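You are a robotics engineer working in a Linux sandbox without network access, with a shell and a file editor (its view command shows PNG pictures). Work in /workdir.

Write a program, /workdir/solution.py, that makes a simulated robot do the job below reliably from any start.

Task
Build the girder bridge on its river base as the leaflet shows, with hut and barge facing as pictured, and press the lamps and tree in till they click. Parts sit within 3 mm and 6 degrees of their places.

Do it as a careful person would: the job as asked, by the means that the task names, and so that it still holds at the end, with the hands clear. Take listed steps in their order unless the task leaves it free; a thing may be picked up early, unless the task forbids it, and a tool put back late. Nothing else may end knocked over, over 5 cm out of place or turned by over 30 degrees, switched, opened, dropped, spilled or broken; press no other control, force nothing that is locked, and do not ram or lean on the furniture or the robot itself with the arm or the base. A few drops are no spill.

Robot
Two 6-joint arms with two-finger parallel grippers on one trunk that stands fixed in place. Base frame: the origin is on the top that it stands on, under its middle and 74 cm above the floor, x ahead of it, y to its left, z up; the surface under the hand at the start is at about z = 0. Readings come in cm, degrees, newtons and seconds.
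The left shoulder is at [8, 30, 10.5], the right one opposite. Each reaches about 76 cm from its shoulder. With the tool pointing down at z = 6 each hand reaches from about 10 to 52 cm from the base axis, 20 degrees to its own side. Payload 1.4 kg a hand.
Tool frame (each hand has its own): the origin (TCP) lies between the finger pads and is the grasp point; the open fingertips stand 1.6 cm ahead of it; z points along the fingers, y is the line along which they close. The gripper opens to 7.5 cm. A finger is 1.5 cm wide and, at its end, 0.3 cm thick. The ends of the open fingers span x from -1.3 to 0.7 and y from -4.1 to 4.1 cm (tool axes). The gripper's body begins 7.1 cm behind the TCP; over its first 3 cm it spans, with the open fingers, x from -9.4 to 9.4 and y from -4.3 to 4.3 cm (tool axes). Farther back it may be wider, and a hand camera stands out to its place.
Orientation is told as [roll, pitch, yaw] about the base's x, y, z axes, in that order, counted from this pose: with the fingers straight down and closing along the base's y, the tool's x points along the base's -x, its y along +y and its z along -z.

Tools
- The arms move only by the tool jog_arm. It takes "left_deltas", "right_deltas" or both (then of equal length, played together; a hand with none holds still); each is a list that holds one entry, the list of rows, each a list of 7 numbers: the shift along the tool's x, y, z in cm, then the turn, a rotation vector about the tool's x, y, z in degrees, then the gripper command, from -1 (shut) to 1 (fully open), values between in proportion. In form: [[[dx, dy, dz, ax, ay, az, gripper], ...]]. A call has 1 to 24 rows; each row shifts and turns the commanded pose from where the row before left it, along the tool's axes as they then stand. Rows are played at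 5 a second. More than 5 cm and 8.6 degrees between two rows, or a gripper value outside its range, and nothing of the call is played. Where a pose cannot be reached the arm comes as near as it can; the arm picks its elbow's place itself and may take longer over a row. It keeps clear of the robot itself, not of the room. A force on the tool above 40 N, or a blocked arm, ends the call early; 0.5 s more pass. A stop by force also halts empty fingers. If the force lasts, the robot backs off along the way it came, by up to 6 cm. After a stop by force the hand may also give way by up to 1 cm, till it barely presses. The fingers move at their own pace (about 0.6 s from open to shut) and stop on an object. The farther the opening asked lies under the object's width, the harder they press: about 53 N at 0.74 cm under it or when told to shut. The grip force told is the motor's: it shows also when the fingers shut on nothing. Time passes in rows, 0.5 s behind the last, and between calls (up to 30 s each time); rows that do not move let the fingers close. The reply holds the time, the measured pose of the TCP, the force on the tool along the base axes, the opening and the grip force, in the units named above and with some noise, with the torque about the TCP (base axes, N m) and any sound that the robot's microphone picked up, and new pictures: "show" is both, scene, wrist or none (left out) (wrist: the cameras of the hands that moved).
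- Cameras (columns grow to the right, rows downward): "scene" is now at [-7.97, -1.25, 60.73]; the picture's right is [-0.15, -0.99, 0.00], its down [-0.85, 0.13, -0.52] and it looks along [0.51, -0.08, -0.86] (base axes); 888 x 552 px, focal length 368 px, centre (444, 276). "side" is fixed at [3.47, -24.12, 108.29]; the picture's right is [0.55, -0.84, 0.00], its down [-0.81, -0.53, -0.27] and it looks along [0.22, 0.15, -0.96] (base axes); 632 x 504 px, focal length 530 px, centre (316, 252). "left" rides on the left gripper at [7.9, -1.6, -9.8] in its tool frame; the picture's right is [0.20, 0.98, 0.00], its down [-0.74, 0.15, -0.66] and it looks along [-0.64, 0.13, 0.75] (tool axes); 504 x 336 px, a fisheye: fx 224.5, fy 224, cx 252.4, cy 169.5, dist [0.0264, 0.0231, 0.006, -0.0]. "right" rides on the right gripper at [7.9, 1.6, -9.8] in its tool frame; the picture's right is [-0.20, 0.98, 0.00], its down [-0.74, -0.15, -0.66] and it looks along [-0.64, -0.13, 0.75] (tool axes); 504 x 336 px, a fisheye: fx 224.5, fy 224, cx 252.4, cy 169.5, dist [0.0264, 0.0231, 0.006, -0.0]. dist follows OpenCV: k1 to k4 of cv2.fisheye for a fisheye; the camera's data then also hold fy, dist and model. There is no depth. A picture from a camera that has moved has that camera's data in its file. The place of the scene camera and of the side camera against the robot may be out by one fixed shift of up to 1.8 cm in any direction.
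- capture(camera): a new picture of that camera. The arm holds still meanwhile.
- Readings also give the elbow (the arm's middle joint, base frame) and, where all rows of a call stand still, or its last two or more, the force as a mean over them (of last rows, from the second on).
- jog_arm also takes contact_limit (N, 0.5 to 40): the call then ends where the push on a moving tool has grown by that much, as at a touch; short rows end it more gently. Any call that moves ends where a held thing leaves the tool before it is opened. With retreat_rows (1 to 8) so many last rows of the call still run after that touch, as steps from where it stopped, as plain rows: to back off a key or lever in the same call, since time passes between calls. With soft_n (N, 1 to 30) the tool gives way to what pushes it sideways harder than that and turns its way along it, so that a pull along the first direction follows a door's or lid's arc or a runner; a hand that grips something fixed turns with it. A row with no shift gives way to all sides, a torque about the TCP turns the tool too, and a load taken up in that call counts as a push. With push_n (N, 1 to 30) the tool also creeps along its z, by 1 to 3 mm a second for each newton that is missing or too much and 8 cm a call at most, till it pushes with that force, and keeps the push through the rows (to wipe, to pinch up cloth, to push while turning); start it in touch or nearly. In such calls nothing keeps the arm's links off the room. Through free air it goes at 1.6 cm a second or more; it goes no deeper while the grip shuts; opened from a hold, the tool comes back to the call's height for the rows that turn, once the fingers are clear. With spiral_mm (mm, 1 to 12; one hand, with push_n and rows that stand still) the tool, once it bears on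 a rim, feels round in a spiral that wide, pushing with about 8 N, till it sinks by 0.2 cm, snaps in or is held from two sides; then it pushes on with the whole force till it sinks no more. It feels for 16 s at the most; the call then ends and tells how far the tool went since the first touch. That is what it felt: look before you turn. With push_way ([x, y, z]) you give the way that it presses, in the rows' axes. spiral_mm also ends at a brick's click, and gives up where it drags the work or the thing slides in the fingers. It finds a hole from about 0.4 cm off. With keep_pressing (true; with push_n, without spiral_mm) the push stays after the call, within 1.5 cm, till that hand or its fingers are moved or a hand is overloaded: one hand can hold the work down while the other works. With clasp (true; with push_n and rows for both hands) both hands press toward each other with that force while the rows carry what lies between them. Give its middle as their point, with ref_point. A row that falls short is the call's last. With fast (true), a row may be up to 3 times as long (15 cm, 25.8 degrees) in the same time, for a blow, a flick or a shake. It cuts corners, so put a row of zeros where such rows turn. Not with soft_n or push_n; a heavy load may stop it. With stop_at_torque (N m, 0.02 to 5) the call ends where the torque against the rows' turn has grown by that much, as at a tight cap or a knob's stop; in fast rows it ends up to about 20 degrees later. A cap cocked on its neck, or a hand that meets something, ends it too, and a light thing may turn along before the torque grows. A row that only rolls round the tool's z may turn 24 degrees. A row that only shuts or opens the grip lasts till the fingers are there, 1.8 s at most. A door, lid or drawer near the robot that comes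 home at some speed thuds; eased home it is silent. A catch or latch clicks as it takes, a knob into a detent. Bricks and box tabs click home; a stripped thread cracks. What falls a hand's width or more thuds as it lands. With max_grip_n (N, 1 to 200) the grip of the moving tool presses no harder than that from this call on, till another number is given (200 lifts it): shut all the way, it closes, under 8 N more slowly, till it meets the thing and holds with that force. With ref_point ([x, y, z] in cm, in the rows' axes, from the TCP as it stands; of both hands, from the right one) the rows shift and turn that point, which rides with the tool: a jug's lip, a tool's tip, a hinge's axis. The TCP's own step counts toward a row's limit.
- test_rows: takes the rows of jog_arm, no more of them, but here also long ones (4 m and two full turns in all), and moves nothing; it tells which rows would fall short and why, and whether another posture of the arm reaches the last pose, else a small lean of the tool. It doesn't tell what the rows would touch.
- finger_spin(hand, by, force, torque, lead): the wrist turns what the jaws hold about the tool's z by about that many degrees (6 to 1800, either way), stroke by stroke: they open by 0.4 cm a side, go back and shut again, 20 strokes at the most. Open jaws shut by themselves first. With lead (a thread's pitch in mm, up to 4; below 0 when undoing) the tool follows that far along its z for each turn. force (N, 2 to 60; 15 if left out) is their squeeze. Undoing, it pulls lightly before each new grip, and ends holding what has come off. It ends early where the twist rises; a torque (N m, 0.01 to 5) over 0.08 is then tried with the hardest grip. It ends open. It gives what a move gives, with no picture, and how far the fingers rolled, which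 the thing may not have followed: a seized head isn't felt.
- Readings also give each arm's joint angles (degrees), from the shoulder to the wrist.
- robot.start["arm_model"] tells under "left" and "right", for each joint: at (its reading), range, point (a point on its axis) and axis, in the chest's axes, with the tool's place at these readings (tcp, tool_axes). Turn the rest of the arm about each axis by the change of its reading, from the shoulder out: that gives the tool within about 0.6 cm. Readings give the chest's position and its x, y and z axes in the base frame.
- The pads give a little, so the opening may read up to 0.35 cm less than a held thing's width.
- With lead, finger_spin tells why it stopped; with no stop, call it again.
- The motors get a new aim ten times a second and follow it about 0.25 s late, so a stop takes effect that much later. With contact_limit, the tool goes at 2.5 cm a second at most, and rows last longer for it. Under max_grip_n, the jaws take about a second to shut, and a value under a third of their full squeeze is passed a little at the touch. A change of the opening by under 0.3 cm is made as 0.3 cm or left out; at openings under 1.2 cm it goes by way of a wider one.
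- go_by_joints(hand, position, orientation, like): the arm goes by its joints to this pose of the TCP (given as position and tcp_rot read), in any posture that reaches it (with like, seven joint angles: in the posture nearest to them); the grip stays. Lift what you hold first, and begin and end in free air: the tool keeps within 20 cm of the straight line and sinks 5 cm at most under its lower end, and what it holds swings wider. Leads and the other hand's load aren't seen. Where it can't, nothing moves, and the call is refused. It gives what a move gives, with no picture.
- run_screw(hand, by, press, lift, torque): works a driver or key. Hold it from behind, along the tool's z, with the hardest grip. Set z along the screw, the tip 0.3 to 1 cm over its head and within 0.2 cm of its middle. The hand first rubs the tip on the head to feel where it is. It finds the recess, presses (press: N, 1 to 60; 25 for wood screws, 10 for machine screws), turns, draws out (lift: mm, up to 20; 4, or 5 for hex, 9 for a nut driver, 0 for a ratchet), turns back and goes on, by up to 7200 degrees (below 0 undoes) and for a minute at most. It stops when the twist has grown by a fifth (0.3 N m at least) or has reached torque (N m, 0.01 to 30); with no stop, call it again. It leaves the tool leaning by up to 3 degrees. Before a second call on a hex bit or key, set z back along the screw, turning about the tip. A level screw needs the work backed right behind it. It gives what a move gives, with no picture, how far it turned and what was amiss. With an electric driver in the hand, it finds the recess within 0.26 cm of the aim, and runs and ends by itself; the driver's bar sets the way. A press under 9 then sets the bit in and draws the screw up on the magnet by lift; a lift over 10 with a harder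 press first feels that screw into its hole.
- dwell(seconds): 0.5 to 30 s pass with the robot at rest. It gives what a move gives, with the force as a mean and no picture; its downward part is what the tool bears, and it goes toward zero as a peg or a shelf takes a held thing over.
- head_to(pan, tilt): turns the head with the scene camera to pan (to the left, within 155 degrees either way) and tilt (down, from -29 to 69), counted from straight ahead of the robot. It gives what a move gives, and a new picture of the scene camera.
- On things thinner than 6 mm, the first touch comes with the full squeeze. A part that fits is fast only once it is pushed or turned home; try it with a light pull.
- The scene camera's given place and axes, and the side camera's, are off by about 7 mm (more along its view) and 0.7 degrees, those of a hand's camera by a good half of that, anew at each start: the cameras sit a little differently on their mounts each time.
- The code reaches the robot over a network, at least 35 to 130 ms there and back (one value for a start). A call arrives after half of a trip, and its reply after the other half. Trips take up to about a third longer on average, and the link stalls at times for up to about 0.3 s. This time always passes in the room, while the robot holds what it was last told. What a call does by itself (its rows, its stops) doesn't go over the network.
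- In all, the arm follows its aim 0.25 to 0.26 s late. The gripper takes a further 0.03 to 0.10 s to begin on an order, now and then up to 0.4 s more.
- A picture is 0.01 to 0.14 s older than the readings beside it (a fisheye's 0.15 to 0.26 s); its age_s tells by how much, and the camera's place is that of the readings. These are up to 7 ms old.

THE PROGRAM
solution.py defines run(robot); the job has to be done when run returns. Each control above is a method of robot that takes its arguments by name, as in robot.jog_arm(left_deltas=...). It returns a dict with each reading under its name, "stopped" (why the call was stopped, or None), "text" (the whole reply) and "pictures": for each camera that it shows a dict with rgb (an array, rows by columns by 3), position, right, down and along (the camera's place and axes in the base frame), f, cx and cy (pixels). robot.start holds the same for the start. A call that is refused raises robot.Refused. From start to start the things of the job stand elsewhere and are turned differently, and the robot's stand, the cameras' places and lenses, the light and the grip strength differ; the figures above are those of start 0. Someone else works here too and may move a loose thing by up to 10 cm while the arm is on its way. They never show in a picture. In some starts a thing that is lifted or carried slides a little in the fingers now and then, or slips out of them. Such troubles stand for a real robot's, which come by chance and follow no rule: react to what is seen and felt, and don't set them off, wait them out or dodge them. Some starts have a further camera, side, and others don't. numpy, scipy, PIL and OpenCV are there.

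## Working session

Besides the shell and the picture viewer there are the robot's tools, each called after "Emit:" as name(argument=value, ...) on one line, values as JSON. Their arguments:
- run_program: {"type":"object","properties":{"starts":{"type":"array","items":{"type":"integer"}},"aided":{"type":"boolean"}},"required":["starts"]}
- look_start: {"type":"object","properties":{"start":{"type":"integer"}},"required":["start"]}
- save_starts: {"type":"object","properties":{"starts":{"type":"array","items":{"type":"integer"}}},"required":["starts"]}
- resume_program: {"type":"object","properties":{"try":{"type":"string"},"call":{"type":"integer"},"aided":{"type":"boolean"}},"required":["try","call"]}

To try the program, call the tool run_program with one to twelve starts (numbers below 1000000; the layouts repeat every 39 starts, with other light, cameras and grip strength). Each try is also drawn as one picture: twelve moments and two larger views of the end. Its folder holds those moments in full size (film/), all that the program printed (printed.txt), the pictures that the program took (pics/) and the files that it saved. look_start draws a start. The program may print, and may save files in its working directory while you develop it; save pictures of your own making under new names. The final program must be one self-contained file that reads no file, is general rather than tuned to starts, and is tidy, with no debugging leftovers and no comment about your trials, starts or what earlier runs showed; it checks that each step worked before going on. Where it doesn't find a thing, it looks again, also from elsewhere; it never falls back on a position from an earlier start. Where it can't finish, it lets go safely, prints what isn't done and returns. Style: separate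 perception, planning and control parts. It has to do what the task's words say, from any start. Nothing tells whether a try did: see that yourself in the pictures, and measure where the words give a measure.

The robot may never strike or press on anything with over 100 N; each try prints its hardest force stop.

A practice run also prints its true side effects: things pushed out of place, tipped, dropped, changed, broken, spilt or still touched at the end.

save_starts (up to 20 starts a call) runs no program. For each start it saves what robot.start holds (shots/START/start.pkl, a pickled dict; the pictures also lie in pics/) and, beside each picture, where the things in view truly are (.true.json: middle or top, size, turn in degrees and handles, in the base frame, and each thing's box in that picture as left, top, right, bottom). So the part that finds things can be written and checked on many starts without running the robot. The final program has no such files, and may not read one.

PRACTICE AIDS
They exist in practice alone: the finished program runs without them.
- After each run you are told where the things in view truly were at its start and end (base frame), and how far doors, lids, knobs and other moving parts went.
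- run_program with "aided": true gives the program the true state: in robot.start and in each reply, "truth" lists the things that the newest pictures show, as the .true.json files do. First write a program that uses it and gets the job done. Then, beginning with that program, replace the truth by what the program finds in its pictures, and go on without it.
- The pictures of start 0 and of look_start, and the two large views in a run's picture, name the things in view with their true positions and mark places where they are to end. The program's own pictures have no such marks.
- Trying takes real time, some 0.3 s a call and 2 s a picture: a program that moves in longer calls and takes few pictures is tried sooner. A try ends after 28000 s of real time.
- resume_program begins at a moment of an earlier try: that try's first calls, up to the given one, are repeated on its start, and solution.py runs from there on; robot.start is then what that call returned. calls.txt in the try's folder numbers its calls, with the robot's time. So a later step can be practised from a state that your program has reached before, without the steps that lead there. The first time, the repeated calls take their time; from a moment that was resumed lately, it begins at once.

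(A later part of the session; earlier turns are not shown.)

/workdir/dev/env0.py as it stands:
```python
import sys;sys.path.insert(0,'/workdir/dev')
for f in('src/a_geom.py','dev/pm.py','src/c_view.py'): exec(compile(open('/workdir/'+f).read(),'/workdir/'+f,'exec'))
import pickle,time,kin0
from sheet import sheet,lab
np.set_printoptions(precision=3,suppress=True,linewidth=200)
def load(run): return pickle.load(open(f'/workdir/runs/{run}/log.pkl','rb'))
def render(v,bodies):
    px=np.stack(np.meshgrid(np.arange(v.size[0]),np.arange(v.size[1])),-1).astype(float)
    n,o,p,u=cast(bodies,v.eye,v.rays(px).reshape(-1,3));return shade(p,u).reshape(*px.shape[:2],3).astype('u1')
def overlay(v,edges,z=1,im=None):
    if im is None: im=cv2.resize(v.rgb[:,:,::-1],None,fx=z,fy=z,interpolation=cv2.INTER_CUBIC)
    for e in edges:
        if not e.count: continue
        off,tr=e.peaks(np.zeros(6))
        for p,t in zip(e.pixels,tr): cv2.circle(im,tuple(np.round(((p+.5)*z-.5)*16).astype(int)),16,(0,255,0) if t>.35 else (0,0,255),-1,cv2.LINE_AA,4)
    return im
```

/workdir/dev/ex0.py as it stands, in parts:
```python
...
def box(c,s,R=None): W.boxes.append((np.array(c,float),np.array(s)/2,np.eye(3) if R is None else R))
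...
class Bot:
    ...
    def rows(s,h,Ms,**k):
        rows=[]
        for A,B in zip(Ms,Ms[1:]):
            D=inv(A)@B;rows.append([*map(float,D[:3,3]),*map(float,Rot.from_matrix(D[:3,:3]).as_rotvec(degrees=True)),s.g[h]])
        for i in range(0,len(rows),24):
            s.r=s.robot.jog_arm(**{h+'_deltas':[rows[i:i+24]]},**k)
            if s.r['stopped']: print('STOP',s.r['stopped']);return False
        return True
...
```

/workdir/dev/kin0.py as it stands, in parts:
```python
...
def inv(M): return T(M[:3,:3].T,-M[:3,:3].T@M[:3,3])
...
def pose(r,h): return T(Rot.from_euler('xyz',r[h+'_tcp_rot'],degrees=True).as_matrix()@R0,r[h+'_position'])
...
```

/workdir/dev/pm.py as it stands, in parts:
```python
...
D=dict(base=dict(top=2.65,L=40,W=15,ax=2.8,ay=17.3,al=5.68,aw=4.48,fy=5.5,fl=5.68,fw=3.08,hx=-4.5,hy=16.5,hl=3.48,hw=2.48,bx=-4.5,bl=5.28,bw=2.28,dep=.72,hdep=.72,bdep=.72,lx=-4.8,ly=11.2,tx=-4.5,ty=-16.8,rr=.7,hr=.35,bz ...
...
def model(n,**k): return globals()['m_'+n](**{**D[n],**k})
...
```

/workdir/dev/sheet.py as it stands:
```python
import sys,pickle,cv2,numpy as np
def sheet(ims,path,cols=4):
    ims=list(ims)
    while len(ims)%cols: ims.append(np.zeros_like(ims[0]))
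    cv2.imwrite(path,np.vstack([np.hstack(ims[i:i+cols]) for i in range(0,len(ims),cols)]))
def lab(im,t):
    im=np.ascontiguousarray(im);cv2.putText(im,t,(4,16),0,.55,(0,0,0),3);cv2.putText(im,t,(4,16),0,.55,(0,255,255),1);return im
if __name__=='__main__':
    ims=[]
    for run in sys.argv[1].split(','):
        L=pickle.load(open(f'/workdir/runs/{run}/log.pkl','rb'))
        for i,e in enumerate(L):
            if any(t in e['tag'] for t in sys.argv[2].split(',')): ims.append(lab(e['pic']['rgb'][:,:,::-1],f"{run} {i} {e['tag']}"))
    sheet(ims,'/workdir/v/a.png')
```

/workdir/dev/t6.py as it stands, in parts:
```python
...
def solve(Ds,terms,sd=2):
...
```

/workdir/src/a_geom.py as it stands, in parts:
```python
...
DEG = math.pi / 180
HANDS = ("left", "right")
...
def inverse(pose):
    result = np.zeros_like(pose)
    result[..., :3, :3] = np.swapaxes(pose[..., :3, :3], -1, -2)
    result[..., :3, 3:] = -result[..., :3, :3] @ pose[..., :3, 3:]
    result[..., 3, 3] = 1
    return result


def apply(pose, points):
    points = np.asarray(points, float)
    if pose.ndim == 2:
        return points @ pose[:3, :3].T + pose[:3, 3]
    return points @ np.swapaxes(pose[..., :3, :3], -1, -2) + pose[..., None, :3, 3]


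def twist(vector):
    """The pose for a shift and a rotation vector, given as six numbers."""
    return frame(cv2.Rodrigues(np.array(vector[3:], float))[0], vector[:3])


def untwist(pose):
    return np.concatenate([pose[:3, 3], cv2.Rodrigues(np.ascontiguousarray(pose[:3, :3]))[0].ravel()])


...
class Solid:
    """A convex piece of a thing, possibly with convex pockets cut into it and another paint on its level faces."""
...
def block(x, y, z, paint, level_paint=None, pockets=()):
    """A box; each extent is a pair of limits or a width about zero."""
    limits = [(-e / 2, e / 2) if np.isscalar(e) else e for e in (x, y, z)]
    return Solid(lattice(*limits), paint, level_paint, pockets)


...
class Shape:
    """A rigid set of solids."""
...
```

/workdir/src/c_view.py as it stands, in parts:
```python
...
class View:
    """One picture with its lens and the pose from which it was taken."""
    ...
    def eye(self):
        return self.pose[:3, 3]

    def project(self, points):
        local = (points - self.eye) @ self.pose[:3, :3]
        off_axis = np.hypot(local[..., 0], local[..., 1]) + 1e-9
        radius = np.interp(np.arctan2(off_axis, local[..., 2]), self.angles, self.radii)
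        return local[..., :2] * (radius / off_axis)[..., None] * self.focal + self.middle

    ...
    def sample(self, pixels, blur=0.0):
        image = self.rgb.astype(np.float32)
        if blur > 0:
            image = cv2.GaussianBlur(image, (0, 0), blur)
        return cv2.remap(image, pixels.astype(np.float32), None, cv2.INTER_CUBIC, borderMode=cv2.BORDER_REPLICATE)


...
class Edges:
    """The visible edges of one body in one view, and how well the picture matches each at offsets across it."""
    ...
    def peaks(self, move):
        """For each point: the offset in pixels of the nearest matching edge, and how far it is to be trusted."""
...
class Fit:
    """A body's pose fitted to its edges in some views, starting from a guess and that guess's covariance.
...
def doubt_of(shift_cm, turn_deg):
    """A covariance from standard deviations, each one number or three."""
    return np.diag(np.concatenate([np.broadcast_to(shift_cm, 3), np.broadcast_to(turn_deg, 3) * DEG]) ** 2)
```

Emit:
run_program(starts=[1,20], aided=true)

```text
start 1: the program ran to its end; ended at 65 s after 44 calls; force stops 0; side effects: none; picture: runs/006_start1/film.png
truly, at the start (base frame, cm): stone abutment middle [28.8, -41.2, 4.4], turned -172.0 degrees; pier footing middle [47.7, -30.0, 2.2], turned 107.0 degrees; brick pier middle [42.0, -19.8, 3.8], turned -168.0 degrees; stone abutment middle [34.2, -31.5, 5.3], turned 167.0 degrees; pier footing middle [56.4, -34.9, 1.3], turned 85.0 degrees; brick pier middle [23.3, -28.4, 3.8], turned -4.0 degrees; track deck middle [26.7, 20.0, 1.6], turned -87.0 degrees; straight girder middle [25.7, 40.2, 2.5], turned -90.0 degrees; straight girder middle [37.1, 40.2, 2.5], turned -90.0 degrees; track deck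 middle [26.7, 5.0, 1.6], turned -90.0 degrees; bowed girder middle [29.5, 40.2, 3.1], turned -90.0 degrees; bowed girder middle [40.9, 40.2, 3.1], turned -90.0 degrees; track deck middle [23.4, -13.6, 1.6], turned -160.0 degrees; straight girder middle [33.3, 40.2, 2.5], turned -90.0 degrees; straight girder middle [44.7, 40.2, 2.5], turned -90.0 degrees; lineside hut middle [15.5, 13.0, 2.1], turned -161.0 degrees
truly, at the end (base frame, cm): stone abutment middle [28.8, -41.2, 4.4], turned -172.0 degrees; pier footing middle [47.7, -30.0, 2.2], turned 107.0 degrees; brick pier middle [42.0, -19.8, 3.8], turned -168.0 degrees; stone abutment middle [34.2, -31.5, 5.3], turned 167.0 degrees; pier footing middle [56.4, -34.9, 1.3], turned 85.0 degrees; brick pier middle [23.3, -28.4, 3.8], turned -4.0 degrees; track deck middle [26.7, 20.0, 1.6], turned -87.0 degrees; straight girder middle [25.7, 40.2, 2.5], turned -90.0 degrees; straight girder middle [37.1, 40.2, 2.5], turned -90.0 degrees; track deck middle [26.7, 5.0, 1.6], turned -90.0 degrees; bowed girder middle [29.5, 40.2, 3.1], turned -90.0 degrees; bowed girder middle [40.9, 40.2, 3.1], turned -90.0 degrees; track deck middle [23.4, -13.6, 1.6], turned -160.0 degrees; straight girder middle [33.3, 40.2, 2.5], turned -90.0 degrees; straight girder middle [44.7, 40.2, 2.5], turned -90.0 degrees; lineside hut middle [15.5, 13.0, 2.1], turned -161.0 degrees
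none [0. 1. 0.]
none [0. 1. 0.]
none [0.67671554 0.67671554 0.29002095]
none [0.95782629 0.         0.28734789]
none [0.6 0.  0.8]
none [0. 0. 1.]
none [ 0. -1.  0.]

start 20: the program ran to its end; ended at 55 s after 37 calls; force stops 0; side effects: none; picture: runs/006_start20/film.png
truly, at the start (base frame, cm): stone abutment middle [56.1, -34.1, 4.4], turned -110.0 degrees; pier footing middle [37.0, -43.5, 2.2], turned 126.0 degrees; brick pier middle [14.6, -24.9, 2.9], turned -168.0 degrees; stone abutment middle [55.9, -47.6, 4.4], turned 40.0 degrees; pier footing middle [44.0, -29.8, 2.2], turned -69.0 degrees; brick pier middle [24.7, -37.9, 3.8], turned -58.0 degrees; track deck middle [17.1, 9.0, 1.2], turned 35.0 degrees; straight girder middle [25.7, 30.2, 2.5], turned -90.0 degrees; straight girder middle [37.1, 30.2, 2.5], turned -90.0 degrees; track deck middle [26.7, -5.0, 1.6], turned -90.0 degrees; bowed girder middle [29.5, 30.2, 3.1], turned -90.0 degrees; bowed girder middle [40.9, 30.2, 3.1], turned -90.0 degrees; track deck middle [26.9, -22.4, 1.6], turned -109.0 degrees; straight girder middle [33.3, 30.2, 2.5], turned -90.0 degrees; straight girder middle [44.7, 30.2, 2.5], turned -90.0 degrees; lineside hut middle [31.1, 16.8, 3.0], turned 171.0 degrees
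truly, at the end (base frame, cm): stone abutment middle [56.1, -34.1, 4.4], turned -110.0 degrees; pier footing middle [37.0, -43.5, 2.2], turned 126.0 degrees; brick pier middle [14.6, -24.9, 2.9], turned -168.0 degrees; stone abutment middle [55.9, -47.6, 4.4], turned 40.0 degrees; pier footing middle [44.0, -29.8, 2.2], turned -69.0 degrees; brick pier middle [24.7, -37.9, 3.8], turned -58.0 degrees; track deck middle [17.1, 9.0, 1.2], turned 35.0 degrees; straight girder middle [25.7, 30.2, 2.5], turned -90.0 degrees; straight girder middle [37.1, 30.2, 2.5], turned -90.0 degrees; track deck middle [26.7, -5.0, 1.6], turned -90.0 degrees; bowed girder middle [29.5, 30.2, 3.1], turned -90.0 degrees; bowed girder middle [40.9, 30.2, 3.1], turned -90.0 degrees; track deck middle [26.9, -22.4, 1.6], turned -109.0 degrees; straight girder middle [33.3, 30.2, 2.5], turned -90.0 degrees; straight girder middle [44.7, 30.2, 2.5], turned -90.0 degrees; lineside hut middle [31.1, 16.8, 3.0], turned 171.0 degrees
none [0. 1. 0.]
none [0.67671554 0.67671554 0.29002095]
none [0.95782629 0.         0.28734789]
none [0.6 0.  0.8]
none [0. 0. 1.]
none [-0.52704628 -0.73786479  0.42163702]
none [ 0. -1.  0.]
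none [ 0. -1.  0.]
```

```bash
cd /workdir/dev && python sheet.py 006_start1,006_start20 open,shut
```

```text
(no output)
```

View /workdir/v/a.png

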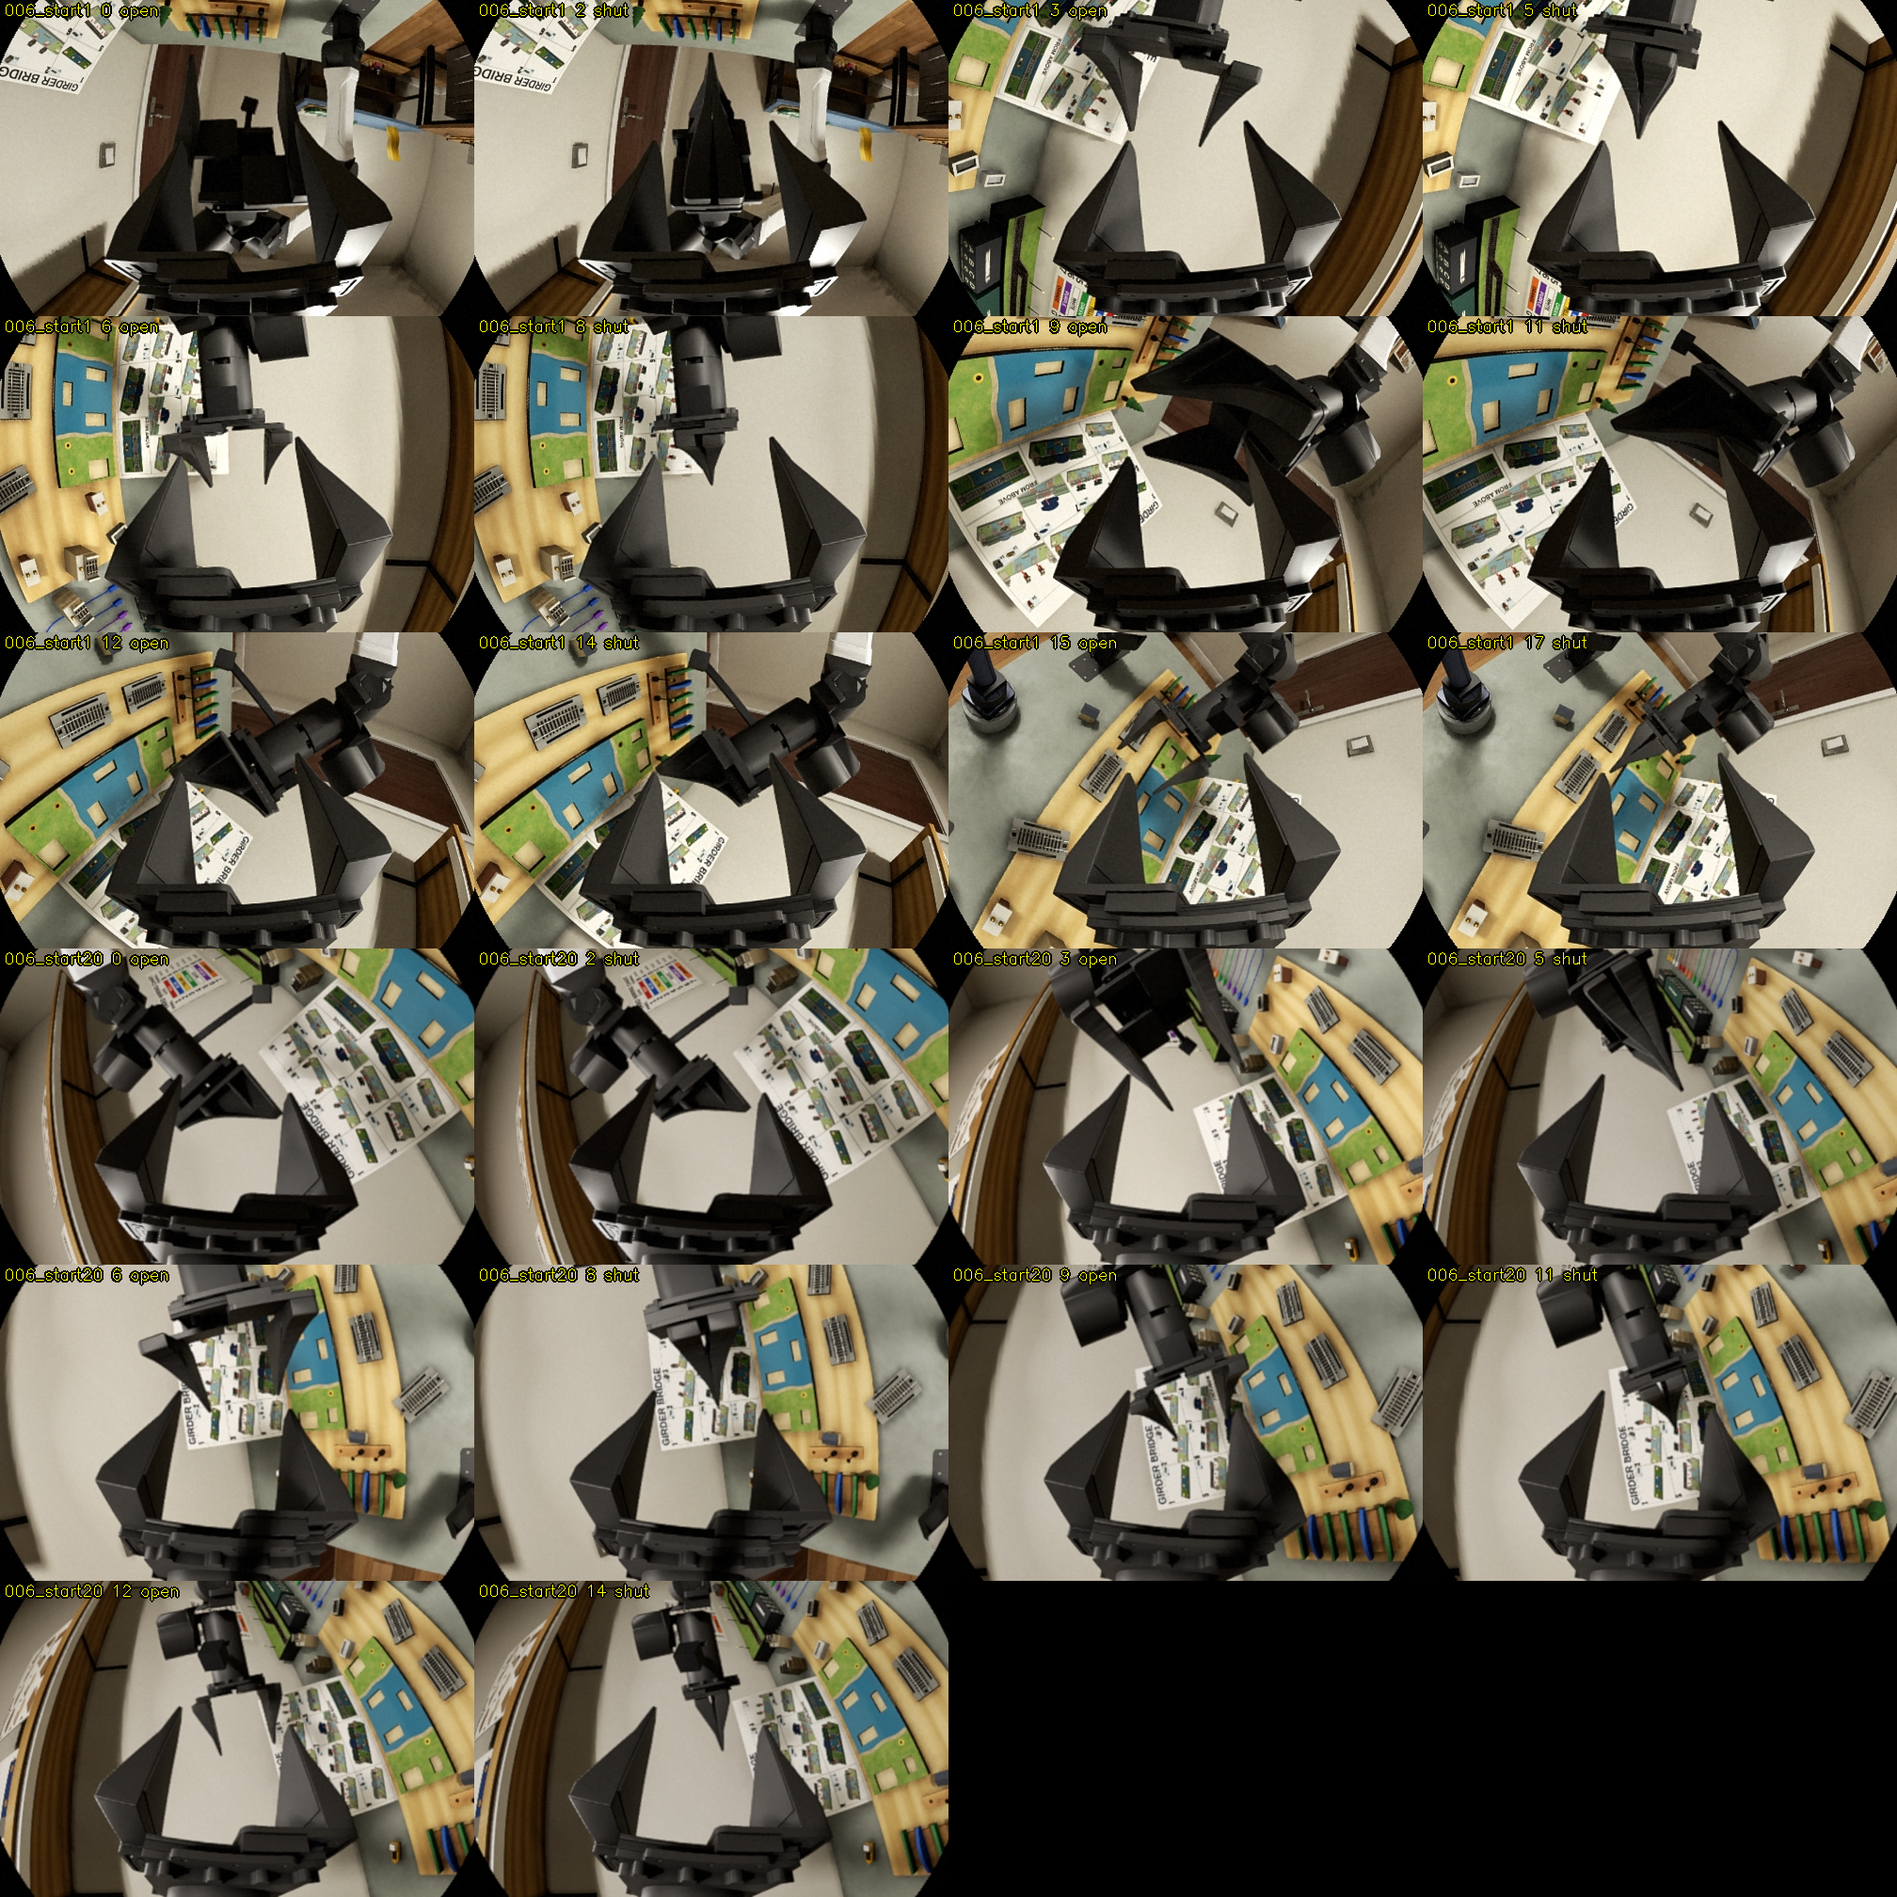

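```bash
cd /workdir/dev && cat > t8.py <<'E'
from env0 import *
def rect(v,M,ua,va,ur,vr,off,s=30,gam=.55):
    U,V=np.meshgrid(np.arange(ur[0],ur[1],1/s),np.arange(vr[0],vr[1],1/s));P=np.zeros(U.shape+(3,))+off;P[...,ua]=U;P[...,va]=V
    im=np.clip(v.sample(v.project(apply(M,P))),0,255);im=np.ascontiguousarray((255*(im/255)**gam).astype('u1')[:,:,::-1])
    for u in range(int(ur[0]),int(ur[1])):
        for w in range(int(vr[0]),int(vr[1])): cv2.circle(im,(int((u-ur[0])*s),int((w-vr[0])*s)),3 if u%5==0 and w%5==0 else 1,(0,0,255) if u==0 or w==0 else (0,255,255),-1)
    return im
if __name__=='__main__':
    A=load('006_start20');B=load('006_start1');ims=[]
    ims.append(rect(View(A[2]['pic']),kin0.pose(A[2]['r'],'right'),0,2,(-12,11),(-22,4),0))
    ims.append(rect(View(B[14]['pic']),kin0.pose(B[14]['r'],'left'),0,2,(-12,11),(-22,4),0))
    ims.append(rect(View(B[8]['pic']),kin0.pose(B[8]['r'],'left'),1,2,(-12,11),(-22,4),-4.4))
    sheet(ims,'/workdir/v/a.png',3)
    f=lambda e,box:cv2.resize((255*(e['pic']['rgb'][box[1]:box[1]+200,box[0]:box[0]+230,::-1]/255)**.5).astype('u1'),None,fx=3,fy=3,interpolation=cv2.INTER_CUBIC)
    sheet([f(B[9],(180,0)),f(B[3],(120,0)),f(A[3],(90,0))],'/workdir/v/b.png',3)
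    cv2.imwrite('/workdir/v/a.png',np.vstack([cv2.imread('/workdir/v/a.png'),cv2.imread('/workdir/v/b.png')]))
E
python t8.py
```

```text
(no output)
```

View /workdir/v/a.png

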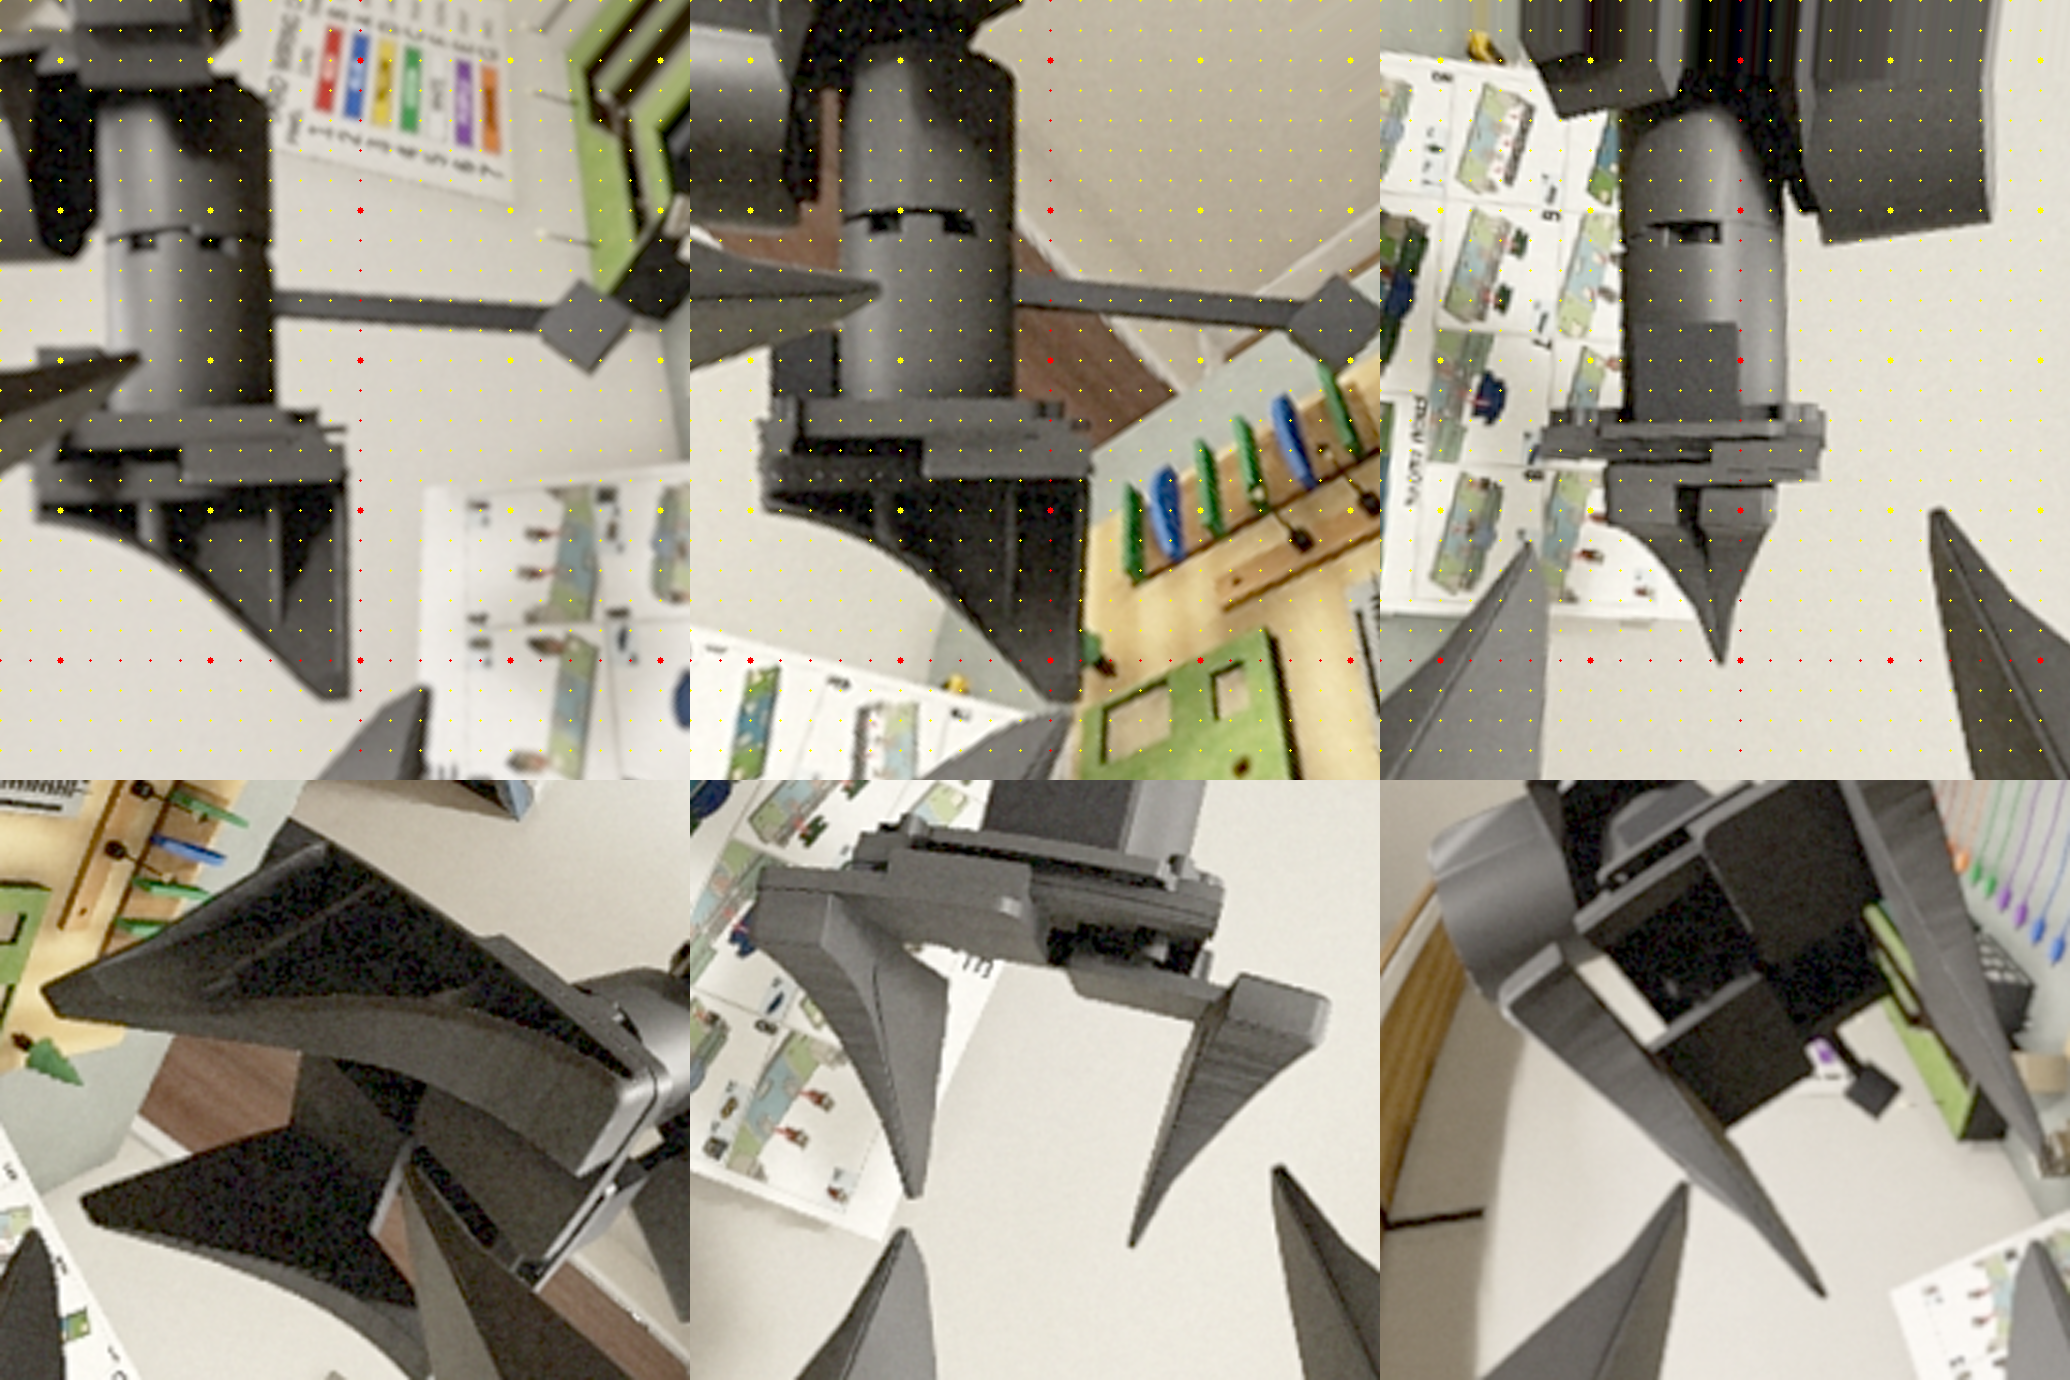

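```bash
cd /workdir/dev && cat > ba.py <<'E'
from env0 import *
def adjust(name,groups,free,iters=6,levels=None,sd=.3,most=600,verbose=True):
    """groups: list of dict(pose,guess,doubt,sights); a sight may carry model kwargs third"""
    P=D[name];p0=np.array([P[k] for k in free],float)
    for it in range(iters):
        lev=levels[it] if levels else 1;cache={}
        def get(kw):
            key=tuple(kw.items())
            if key not in cache:
                S=model(name,**kw);dE=[]
                for k in free:
                    E=model(name,**kw,**{k:P[k]+1e-3}).edges
                    if E.shape!=S.edges.shape: print('topology',k);E=S.edges
                    dE.append((E-S.edges)/1e-3)
                cache[key]=S,dE
            return cache[key]
        n=len(free);H=np.eye(n)/sd**2;g=(p0-np.array([P[k] for k in free]))/sd**2;back=[];qs=[]
        for G in groups:
            A=np.zeros((6+n,6+n));b=np.zeros(6+n);st=np.linalg.inv(G['doubt']);A[:6,:6]=st;b[:6]=st@untwist(inverse(G['pose'])@G['guess']);G['edges']=[]
            for v,oth,*kw in G['sights']:
                S,dE=get(kw[0] if kw else {})
                e=Edges(v,S,G['pose'],oth,lev,most);G['edges'].append(e)
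                if not e.count: continue
                J=np.hstack([e.jacobian,np.array([np.sum(e.jacobian[:,:3]*(d[e.source,0]*(1-e.share[:,None])+d[e.source,1]*e.share[:,None]),1) for d in dE]).T])
                off,tr=e.peaks(np.zeros(6));w=tr*e.weight/.25/lev**2;A+=(J.T*w)@J;b+=(J.T*w)@off;qs.append(np.average(tr,weights=e.weight))
            Ai=np.linalg.inv(A[:6,:6]);H+=A[6:,6:]-A[6:,:6]@Ai@A[:6,6:];g+=b[6:]-A[6:,:6]@Ai@b[:6];back.append((Ai,A[:6,6:],b[:6]))
        dp=np.linalg.solve(H,g)
        for k,d in zip(free,dp): P[k]+=d
        for G,(Ai,B,b) in zip(groups,back): G['pose']=G['pose']@twist(Ai@(b-B@dp))
    if verbose: print(name,'q %.3f'%np.mean(qs),', '.join(f'{k}={P[k]:.3f}({s*1000:.0f})' for k,s in zip(free,np.sqrt(np.diag(np.linalg.inv(H))))))
E
cat >> pm.py <<'E'
D['hand']=dict(gap=7.5,xf=.6,xt=-.2,zt=1.6,t0=.2,zk=-3.,xk=-4.7,tk=1.6,zb=-5.2,ib=.8,tb=2.6,dg=0.,zm=-.5,tm=.7)
def m_hand(gap,xf,xt,zt,t0,zk,xk,tk,zb,ib,tb,dg,zm,tm):
    S=[];g=gap/2+dg;xm=xt+(xk-xt)*(zm-zt)/(zk-zt)
    st=[(zt,xt,0,t0),(zm,xm,0,tm),(zk,xk,0,tk),(zb,-7.5,ib,tb)]
    for s in(1,-1):
        for a,b in zip(st,st[1:]): S.append(Solid([(x,s*(g+y),z) for z,xb,i,o in(a,b) for x in(xf,xb) for y in(i,o)],'finger'))
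    sh=Shape(S);keep=sh.edges[:,:,2].min(1)>zk-.01
    sh.edges,sh.edge_normals=sh.edges[keep],sh.edge_normals[keep]
    return sh
PALM=Shape([block((-9.4,.6),12.6,(-8,-5.2),'finger')])
E
cat > t9.py <<'E'
from ba import *
G=[]
for s in(1,4,8,20,26,36):
    L=[e for e in load(f'005_start{s}') if e['cam'] in HANDS];h=L[0]['cam'];sights=[]
    for e in [e for e in L if e['tag']=='base'][::2]+[e for e in L if e['tag']=='grip']:
        v=View(e['pic']);v.pose=inverse(kin0.pose(e['r'],h))@v.pose;sights.append((v,[(PALM,np.eye(4))],dict(gap=round(e['r'][h+'_finger_gap'],2) if e['tag']=='grip' else 7.49)))
    print([x[2]['gap'] for x in sights[-4:]])
    f=Fit(model('hand',gap=7.49),np.eye(4),doubt_of(.4,.7),[x[:2] for x in sights[:6]],(4,2,1,1))
    G.append(dict(pose=f.pose,guess=np.eye(4),doubt=doubt_of(.4,.5),sights=sights))
for run,h in(('006_start1','left'),('006_start20','right')):
    L=load(run)
    for i in range(0,len(L),3):
        sights=[]
        for e in(L[i],L[i+2]):
            v=View(e['pic']);v.pose=inverse(kin0.pose(e['r'],h))@v.pose;sights.append((v,[(PALM,np.eye(4)),(model('hand'),inverse(kin0.pose(e['r'],h))@kin0.pose(e['r'],e['cam']))],dict(gap=round(e['r'][h+'_finger_gap'],2))))
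        f=max((Fit(model('hand'),np.eye(4),doubt_of(1,2.5),[sights[0][:2]],(5,3,2,1,1)) for _ in range(4)),key=lambda f:f.quality)
        print(run,i,round(f.quality,2),sights[1][2])
        if f.quality>.4: G.append(dict(pose=f.pose,guess=np.eye(4),doubt=doubt_of(1,2.5),sights=sights))
adjust('hand',G,'xt t0 xk tk dg tm'.split(),8,[2,2,1.5,1,1,1,1,1])
for g in G: print(untwist(g['pose'])/[1,1,1,DEG,DEG,DEG])
ims=[]
for g in G[:2]:
    for k in(0,-3,-1): ims.append(overlay(g['sights'][k][0],[g['edges'][k]],2)[200:560,240:800])
for g in G[6:]: ims.append(overlay(g['sights'][0][0],[g['edges'][0]],2)[20:380,240:800])
sheet(ims,'/workdir/v/a.png',3)
E
python t9.py
```

```text
[5.6, 3.8, 1.9, 0.0]
[5.62, 3.78, 1.91, 0.0]
[5.61, 3.81, 1.9, 0.0]
[5.59, 3.81, 1.89, 0.0]
[5.59, 3.8, 1.9, 0.0]
[5.59, 3.81, 1.9, 0.0]
006_start1 0 0.25 {'gap': 0.0}
006_start1 3 0.44 {'gap': 0.0}
006_start1 6 0.48 {'gap': 0.0}
006_start1 9 0.48 {'gap': 0.0}
006_start1 12 0.53 {'gap': 0.0}
006_start1 15 0.41 {'gap': 0.0}
006_start20 0 0.74 {'gap': 0.0}
006_start20 3 0.29 {'gap': 0.0}
006_start20 6 0.33 {'gap': 0.0}
006_start20 9 0.43 {'gap': 0.0}
006_start20 12 0.62 {'gap': 0.0}
hand q 0.414 xt=-0.659(12), t0=0.269(4), xk=-4.170(19), tk=1.435(9), dg=0.011(3), tm=0.561(5)
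[ 0.428 -0.245 -0.384  0.549 -0.172  0.039]
[-0.534 -0.469 -0.182  0.269 -0.057  0.664]
[-0.197  0.058 -0.205 -0.385 -0.653 -0.36 ]
[ 0.178  0.041 -0.297  0.328 -0.417 -0.619]
[-0.205 -0.02  -0.527  0.236 -0.249  1.203]
[ 0.427  0.092 -0.605  0.729 -0.405  0.792]
[-0.125 -1.046 -0.084 -0.547  5.477  3.586]
[ 0.    -0.815 -0.399 -0.768  4.342  2.847]
[ 0.329 -0.477  0.312 -2.487  5.017  3.408]
[ 0.514 -0.776 -0.451 -2.842  4.733  6.495]
[ 0.178  0.564 -0.285 -0.636  0.094  0.909]
[-0.769 -0.673 -0.105 -2.587  5.613 -0.381]
[ 0.504 -0.514 -0.593  0.464  6.042 -2.138]
[-0.358  0.303  0.032  0.655 -2.531 -3.904]
```

View /workdir/v/a.png

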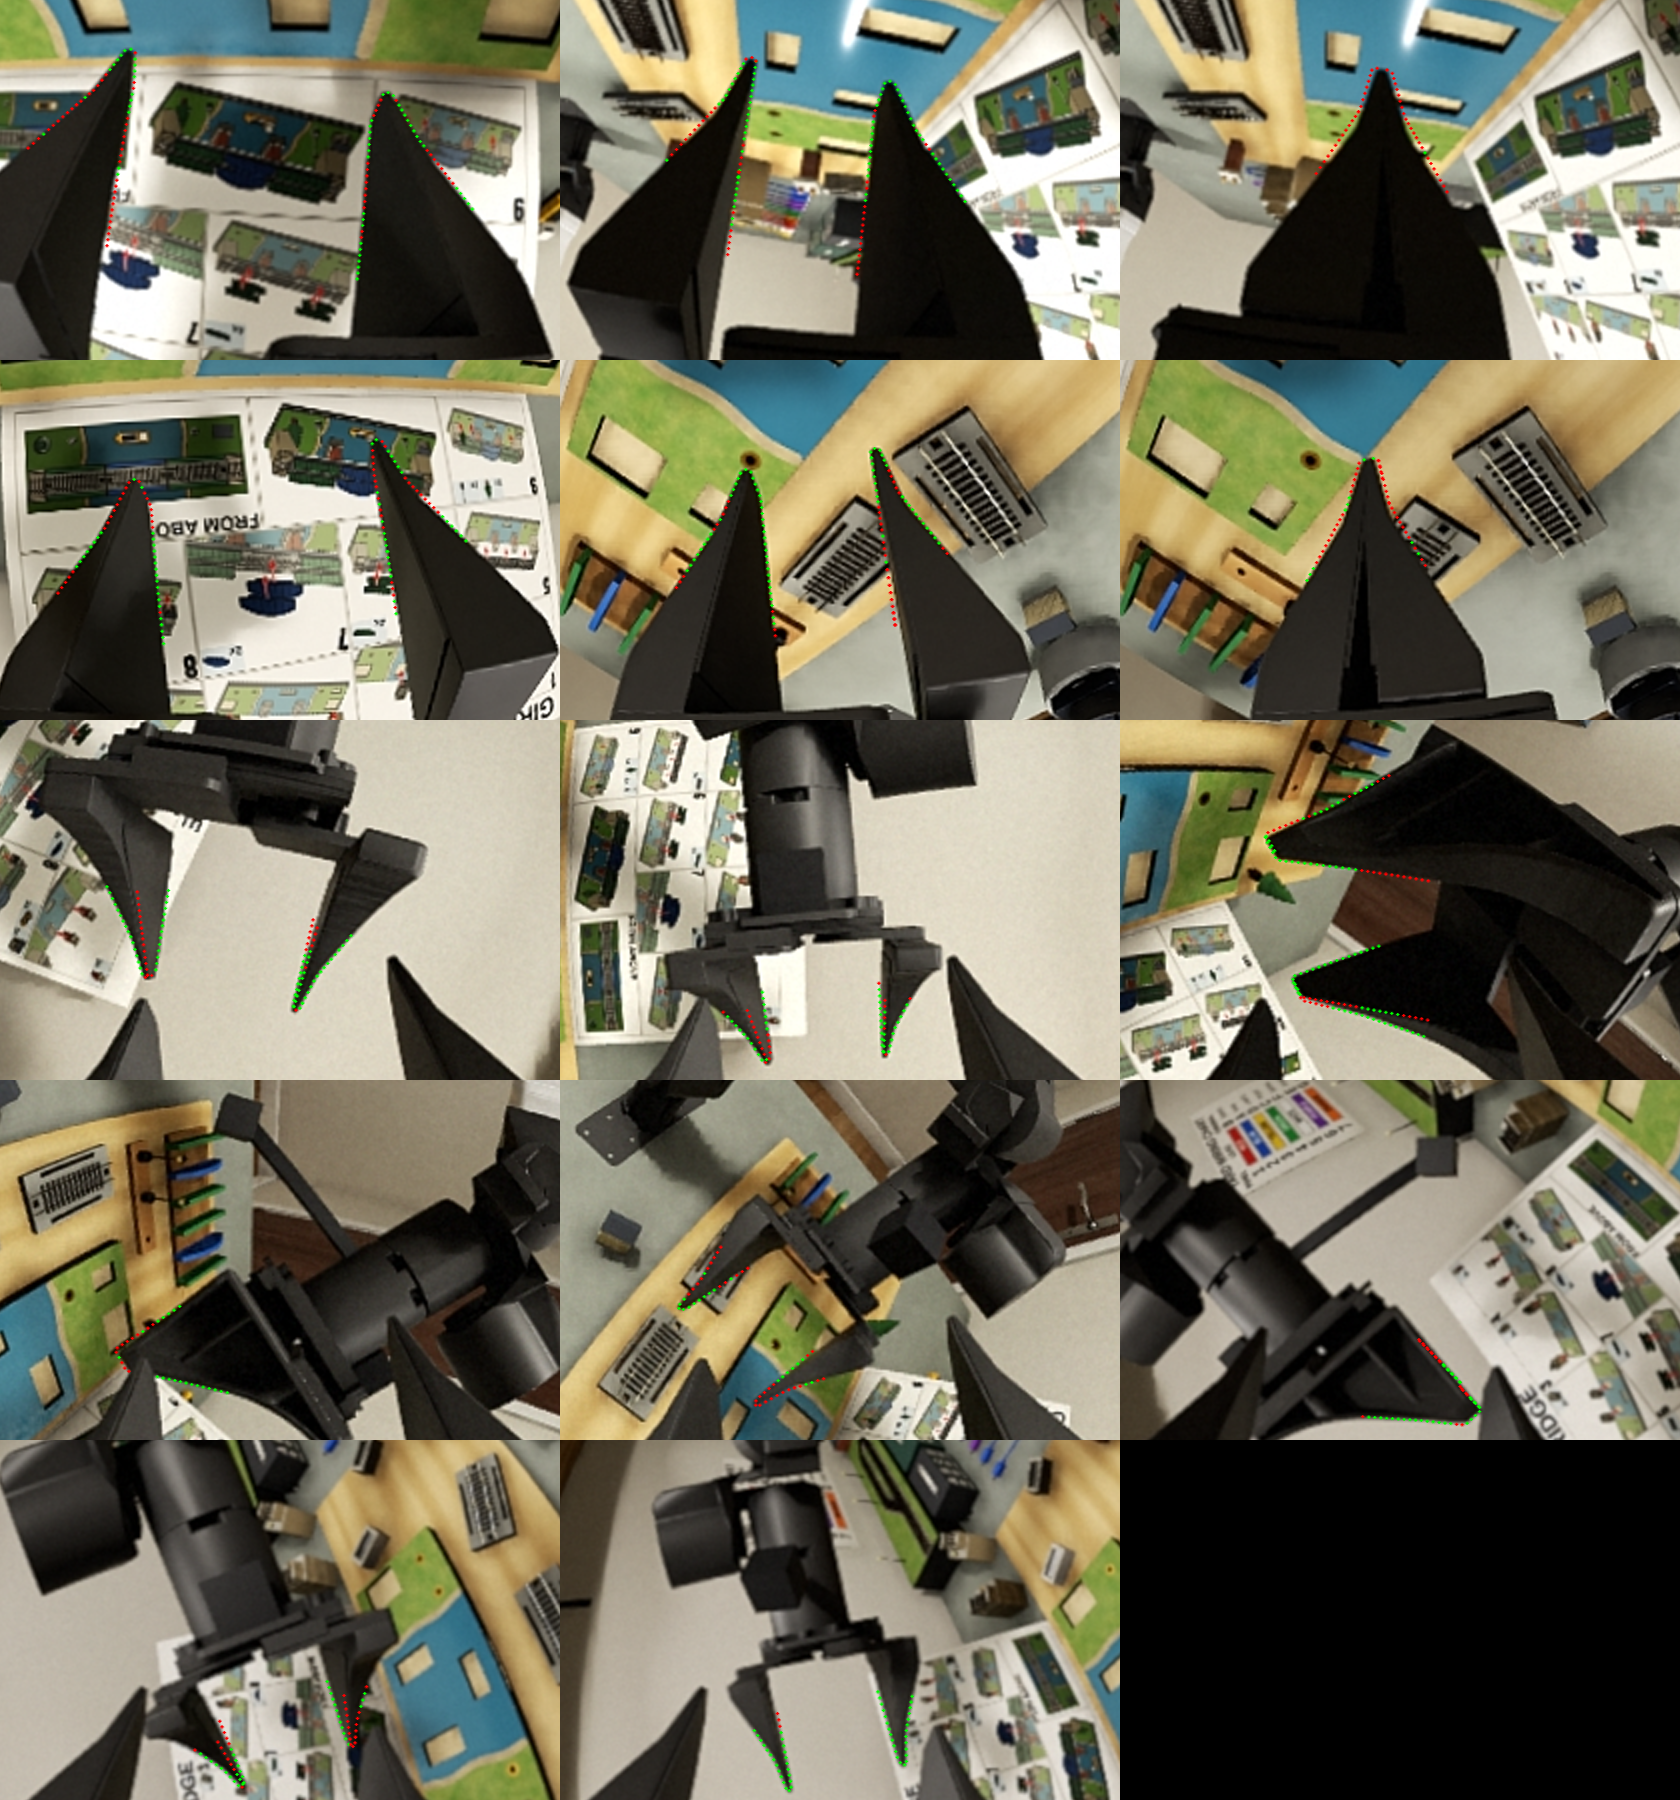

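```bash
cd /workdir/dev && cat > t10.py <<'E'
from env0 import *
for run,i,rows,c0 in(('006_start1',3,(185,255),(185,225)),('006_start20',2,(205,270),(160,205))):
    im=load(run)[i]['pic']['rgb'].astype(float)[rows[0]:rows[1],c0[0]:c0[1]]
    for ch in(0,1,2):
        g=im[:,:,ch];d=np.diff(g,axis=1);k=d.argmax(1);x=np.arange(d.shape[1])+.5
        w=np.clip(d,0,None)**2*(np.abs(x-.5-k[:,None])<3);c=(w*x).sum(1)/w.sum(1);r=np.arange(len(c));c=np.polyval(np.polyfit(r,c,3),r)
        X=(np.arange(g.shape[1])-c[:,None]).ravel();Y=g.ravel()
        b=np.arange(-4,4.1,.5);p=np.array([Y[np.abs(X-t)<.15].mean() for t in b]);print(run,ch,round(c.mean(),2),p.round(0))
        if ch==1: print('   d',np.diff(p).round(0));print('   dlin',np.diff(255*(p/255)**2.2).round(0))
E
python t10.py
```

```text
006_start1 0 18.78 [ 89.  88.  89.  87.  87.  83.  88. 108. 152. 193. 216. 221. 220. 218. 216. 216. 216.]
006_start1 1 18.78 [ 86.  85.  86.  84.  83.  79.  84. 104. 149. 187. 211. 215. 213. 212. 209. 210. 209.]
   d [-1.  1. -2. -2. -3.  5. 20. 45. 38. 23.  5. -2. -1. -3.  1. -1.]
   dlin [-1.  1. -1. -1. -2.  3. 13. 43. 51. 38.  8. -4. -2. -5.  2. -1.]
006_start1 2 18.78 [ 80.  78.  80.  77.  75.  71.  74.  92. 134. 171. 192. 196. 193. 191. 189. 189. 189.]
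006_start20 0 16.52 [ 42.  43.  43.  42.  42.  44.  58.  82. 115. 147. 169. 184. 185. 189. 185. 187. 185.]
006_start20 1 16.52 [ 37.  38.  38.  38.  36.  39.  52.  76. 108. 140. 161. 176. 177. 181. 176. 179. 176.]
   d [ 1. -1. -0. -1.  2. 13. 24. 31. 32. 21. 15.  1.  4. -4.  3. -3.]
   dlin [ 0. -0. -0. -0.  1.  4. 10. 20. 30. 25. 19.  2.  5. -6.  4. -4.]
006_start20 2 16.53 [ 30.  31.  30.  29.  28.  30.  42.  65.  95. 126. 147. 161. 161. 165. 161. 164. 161.]
```

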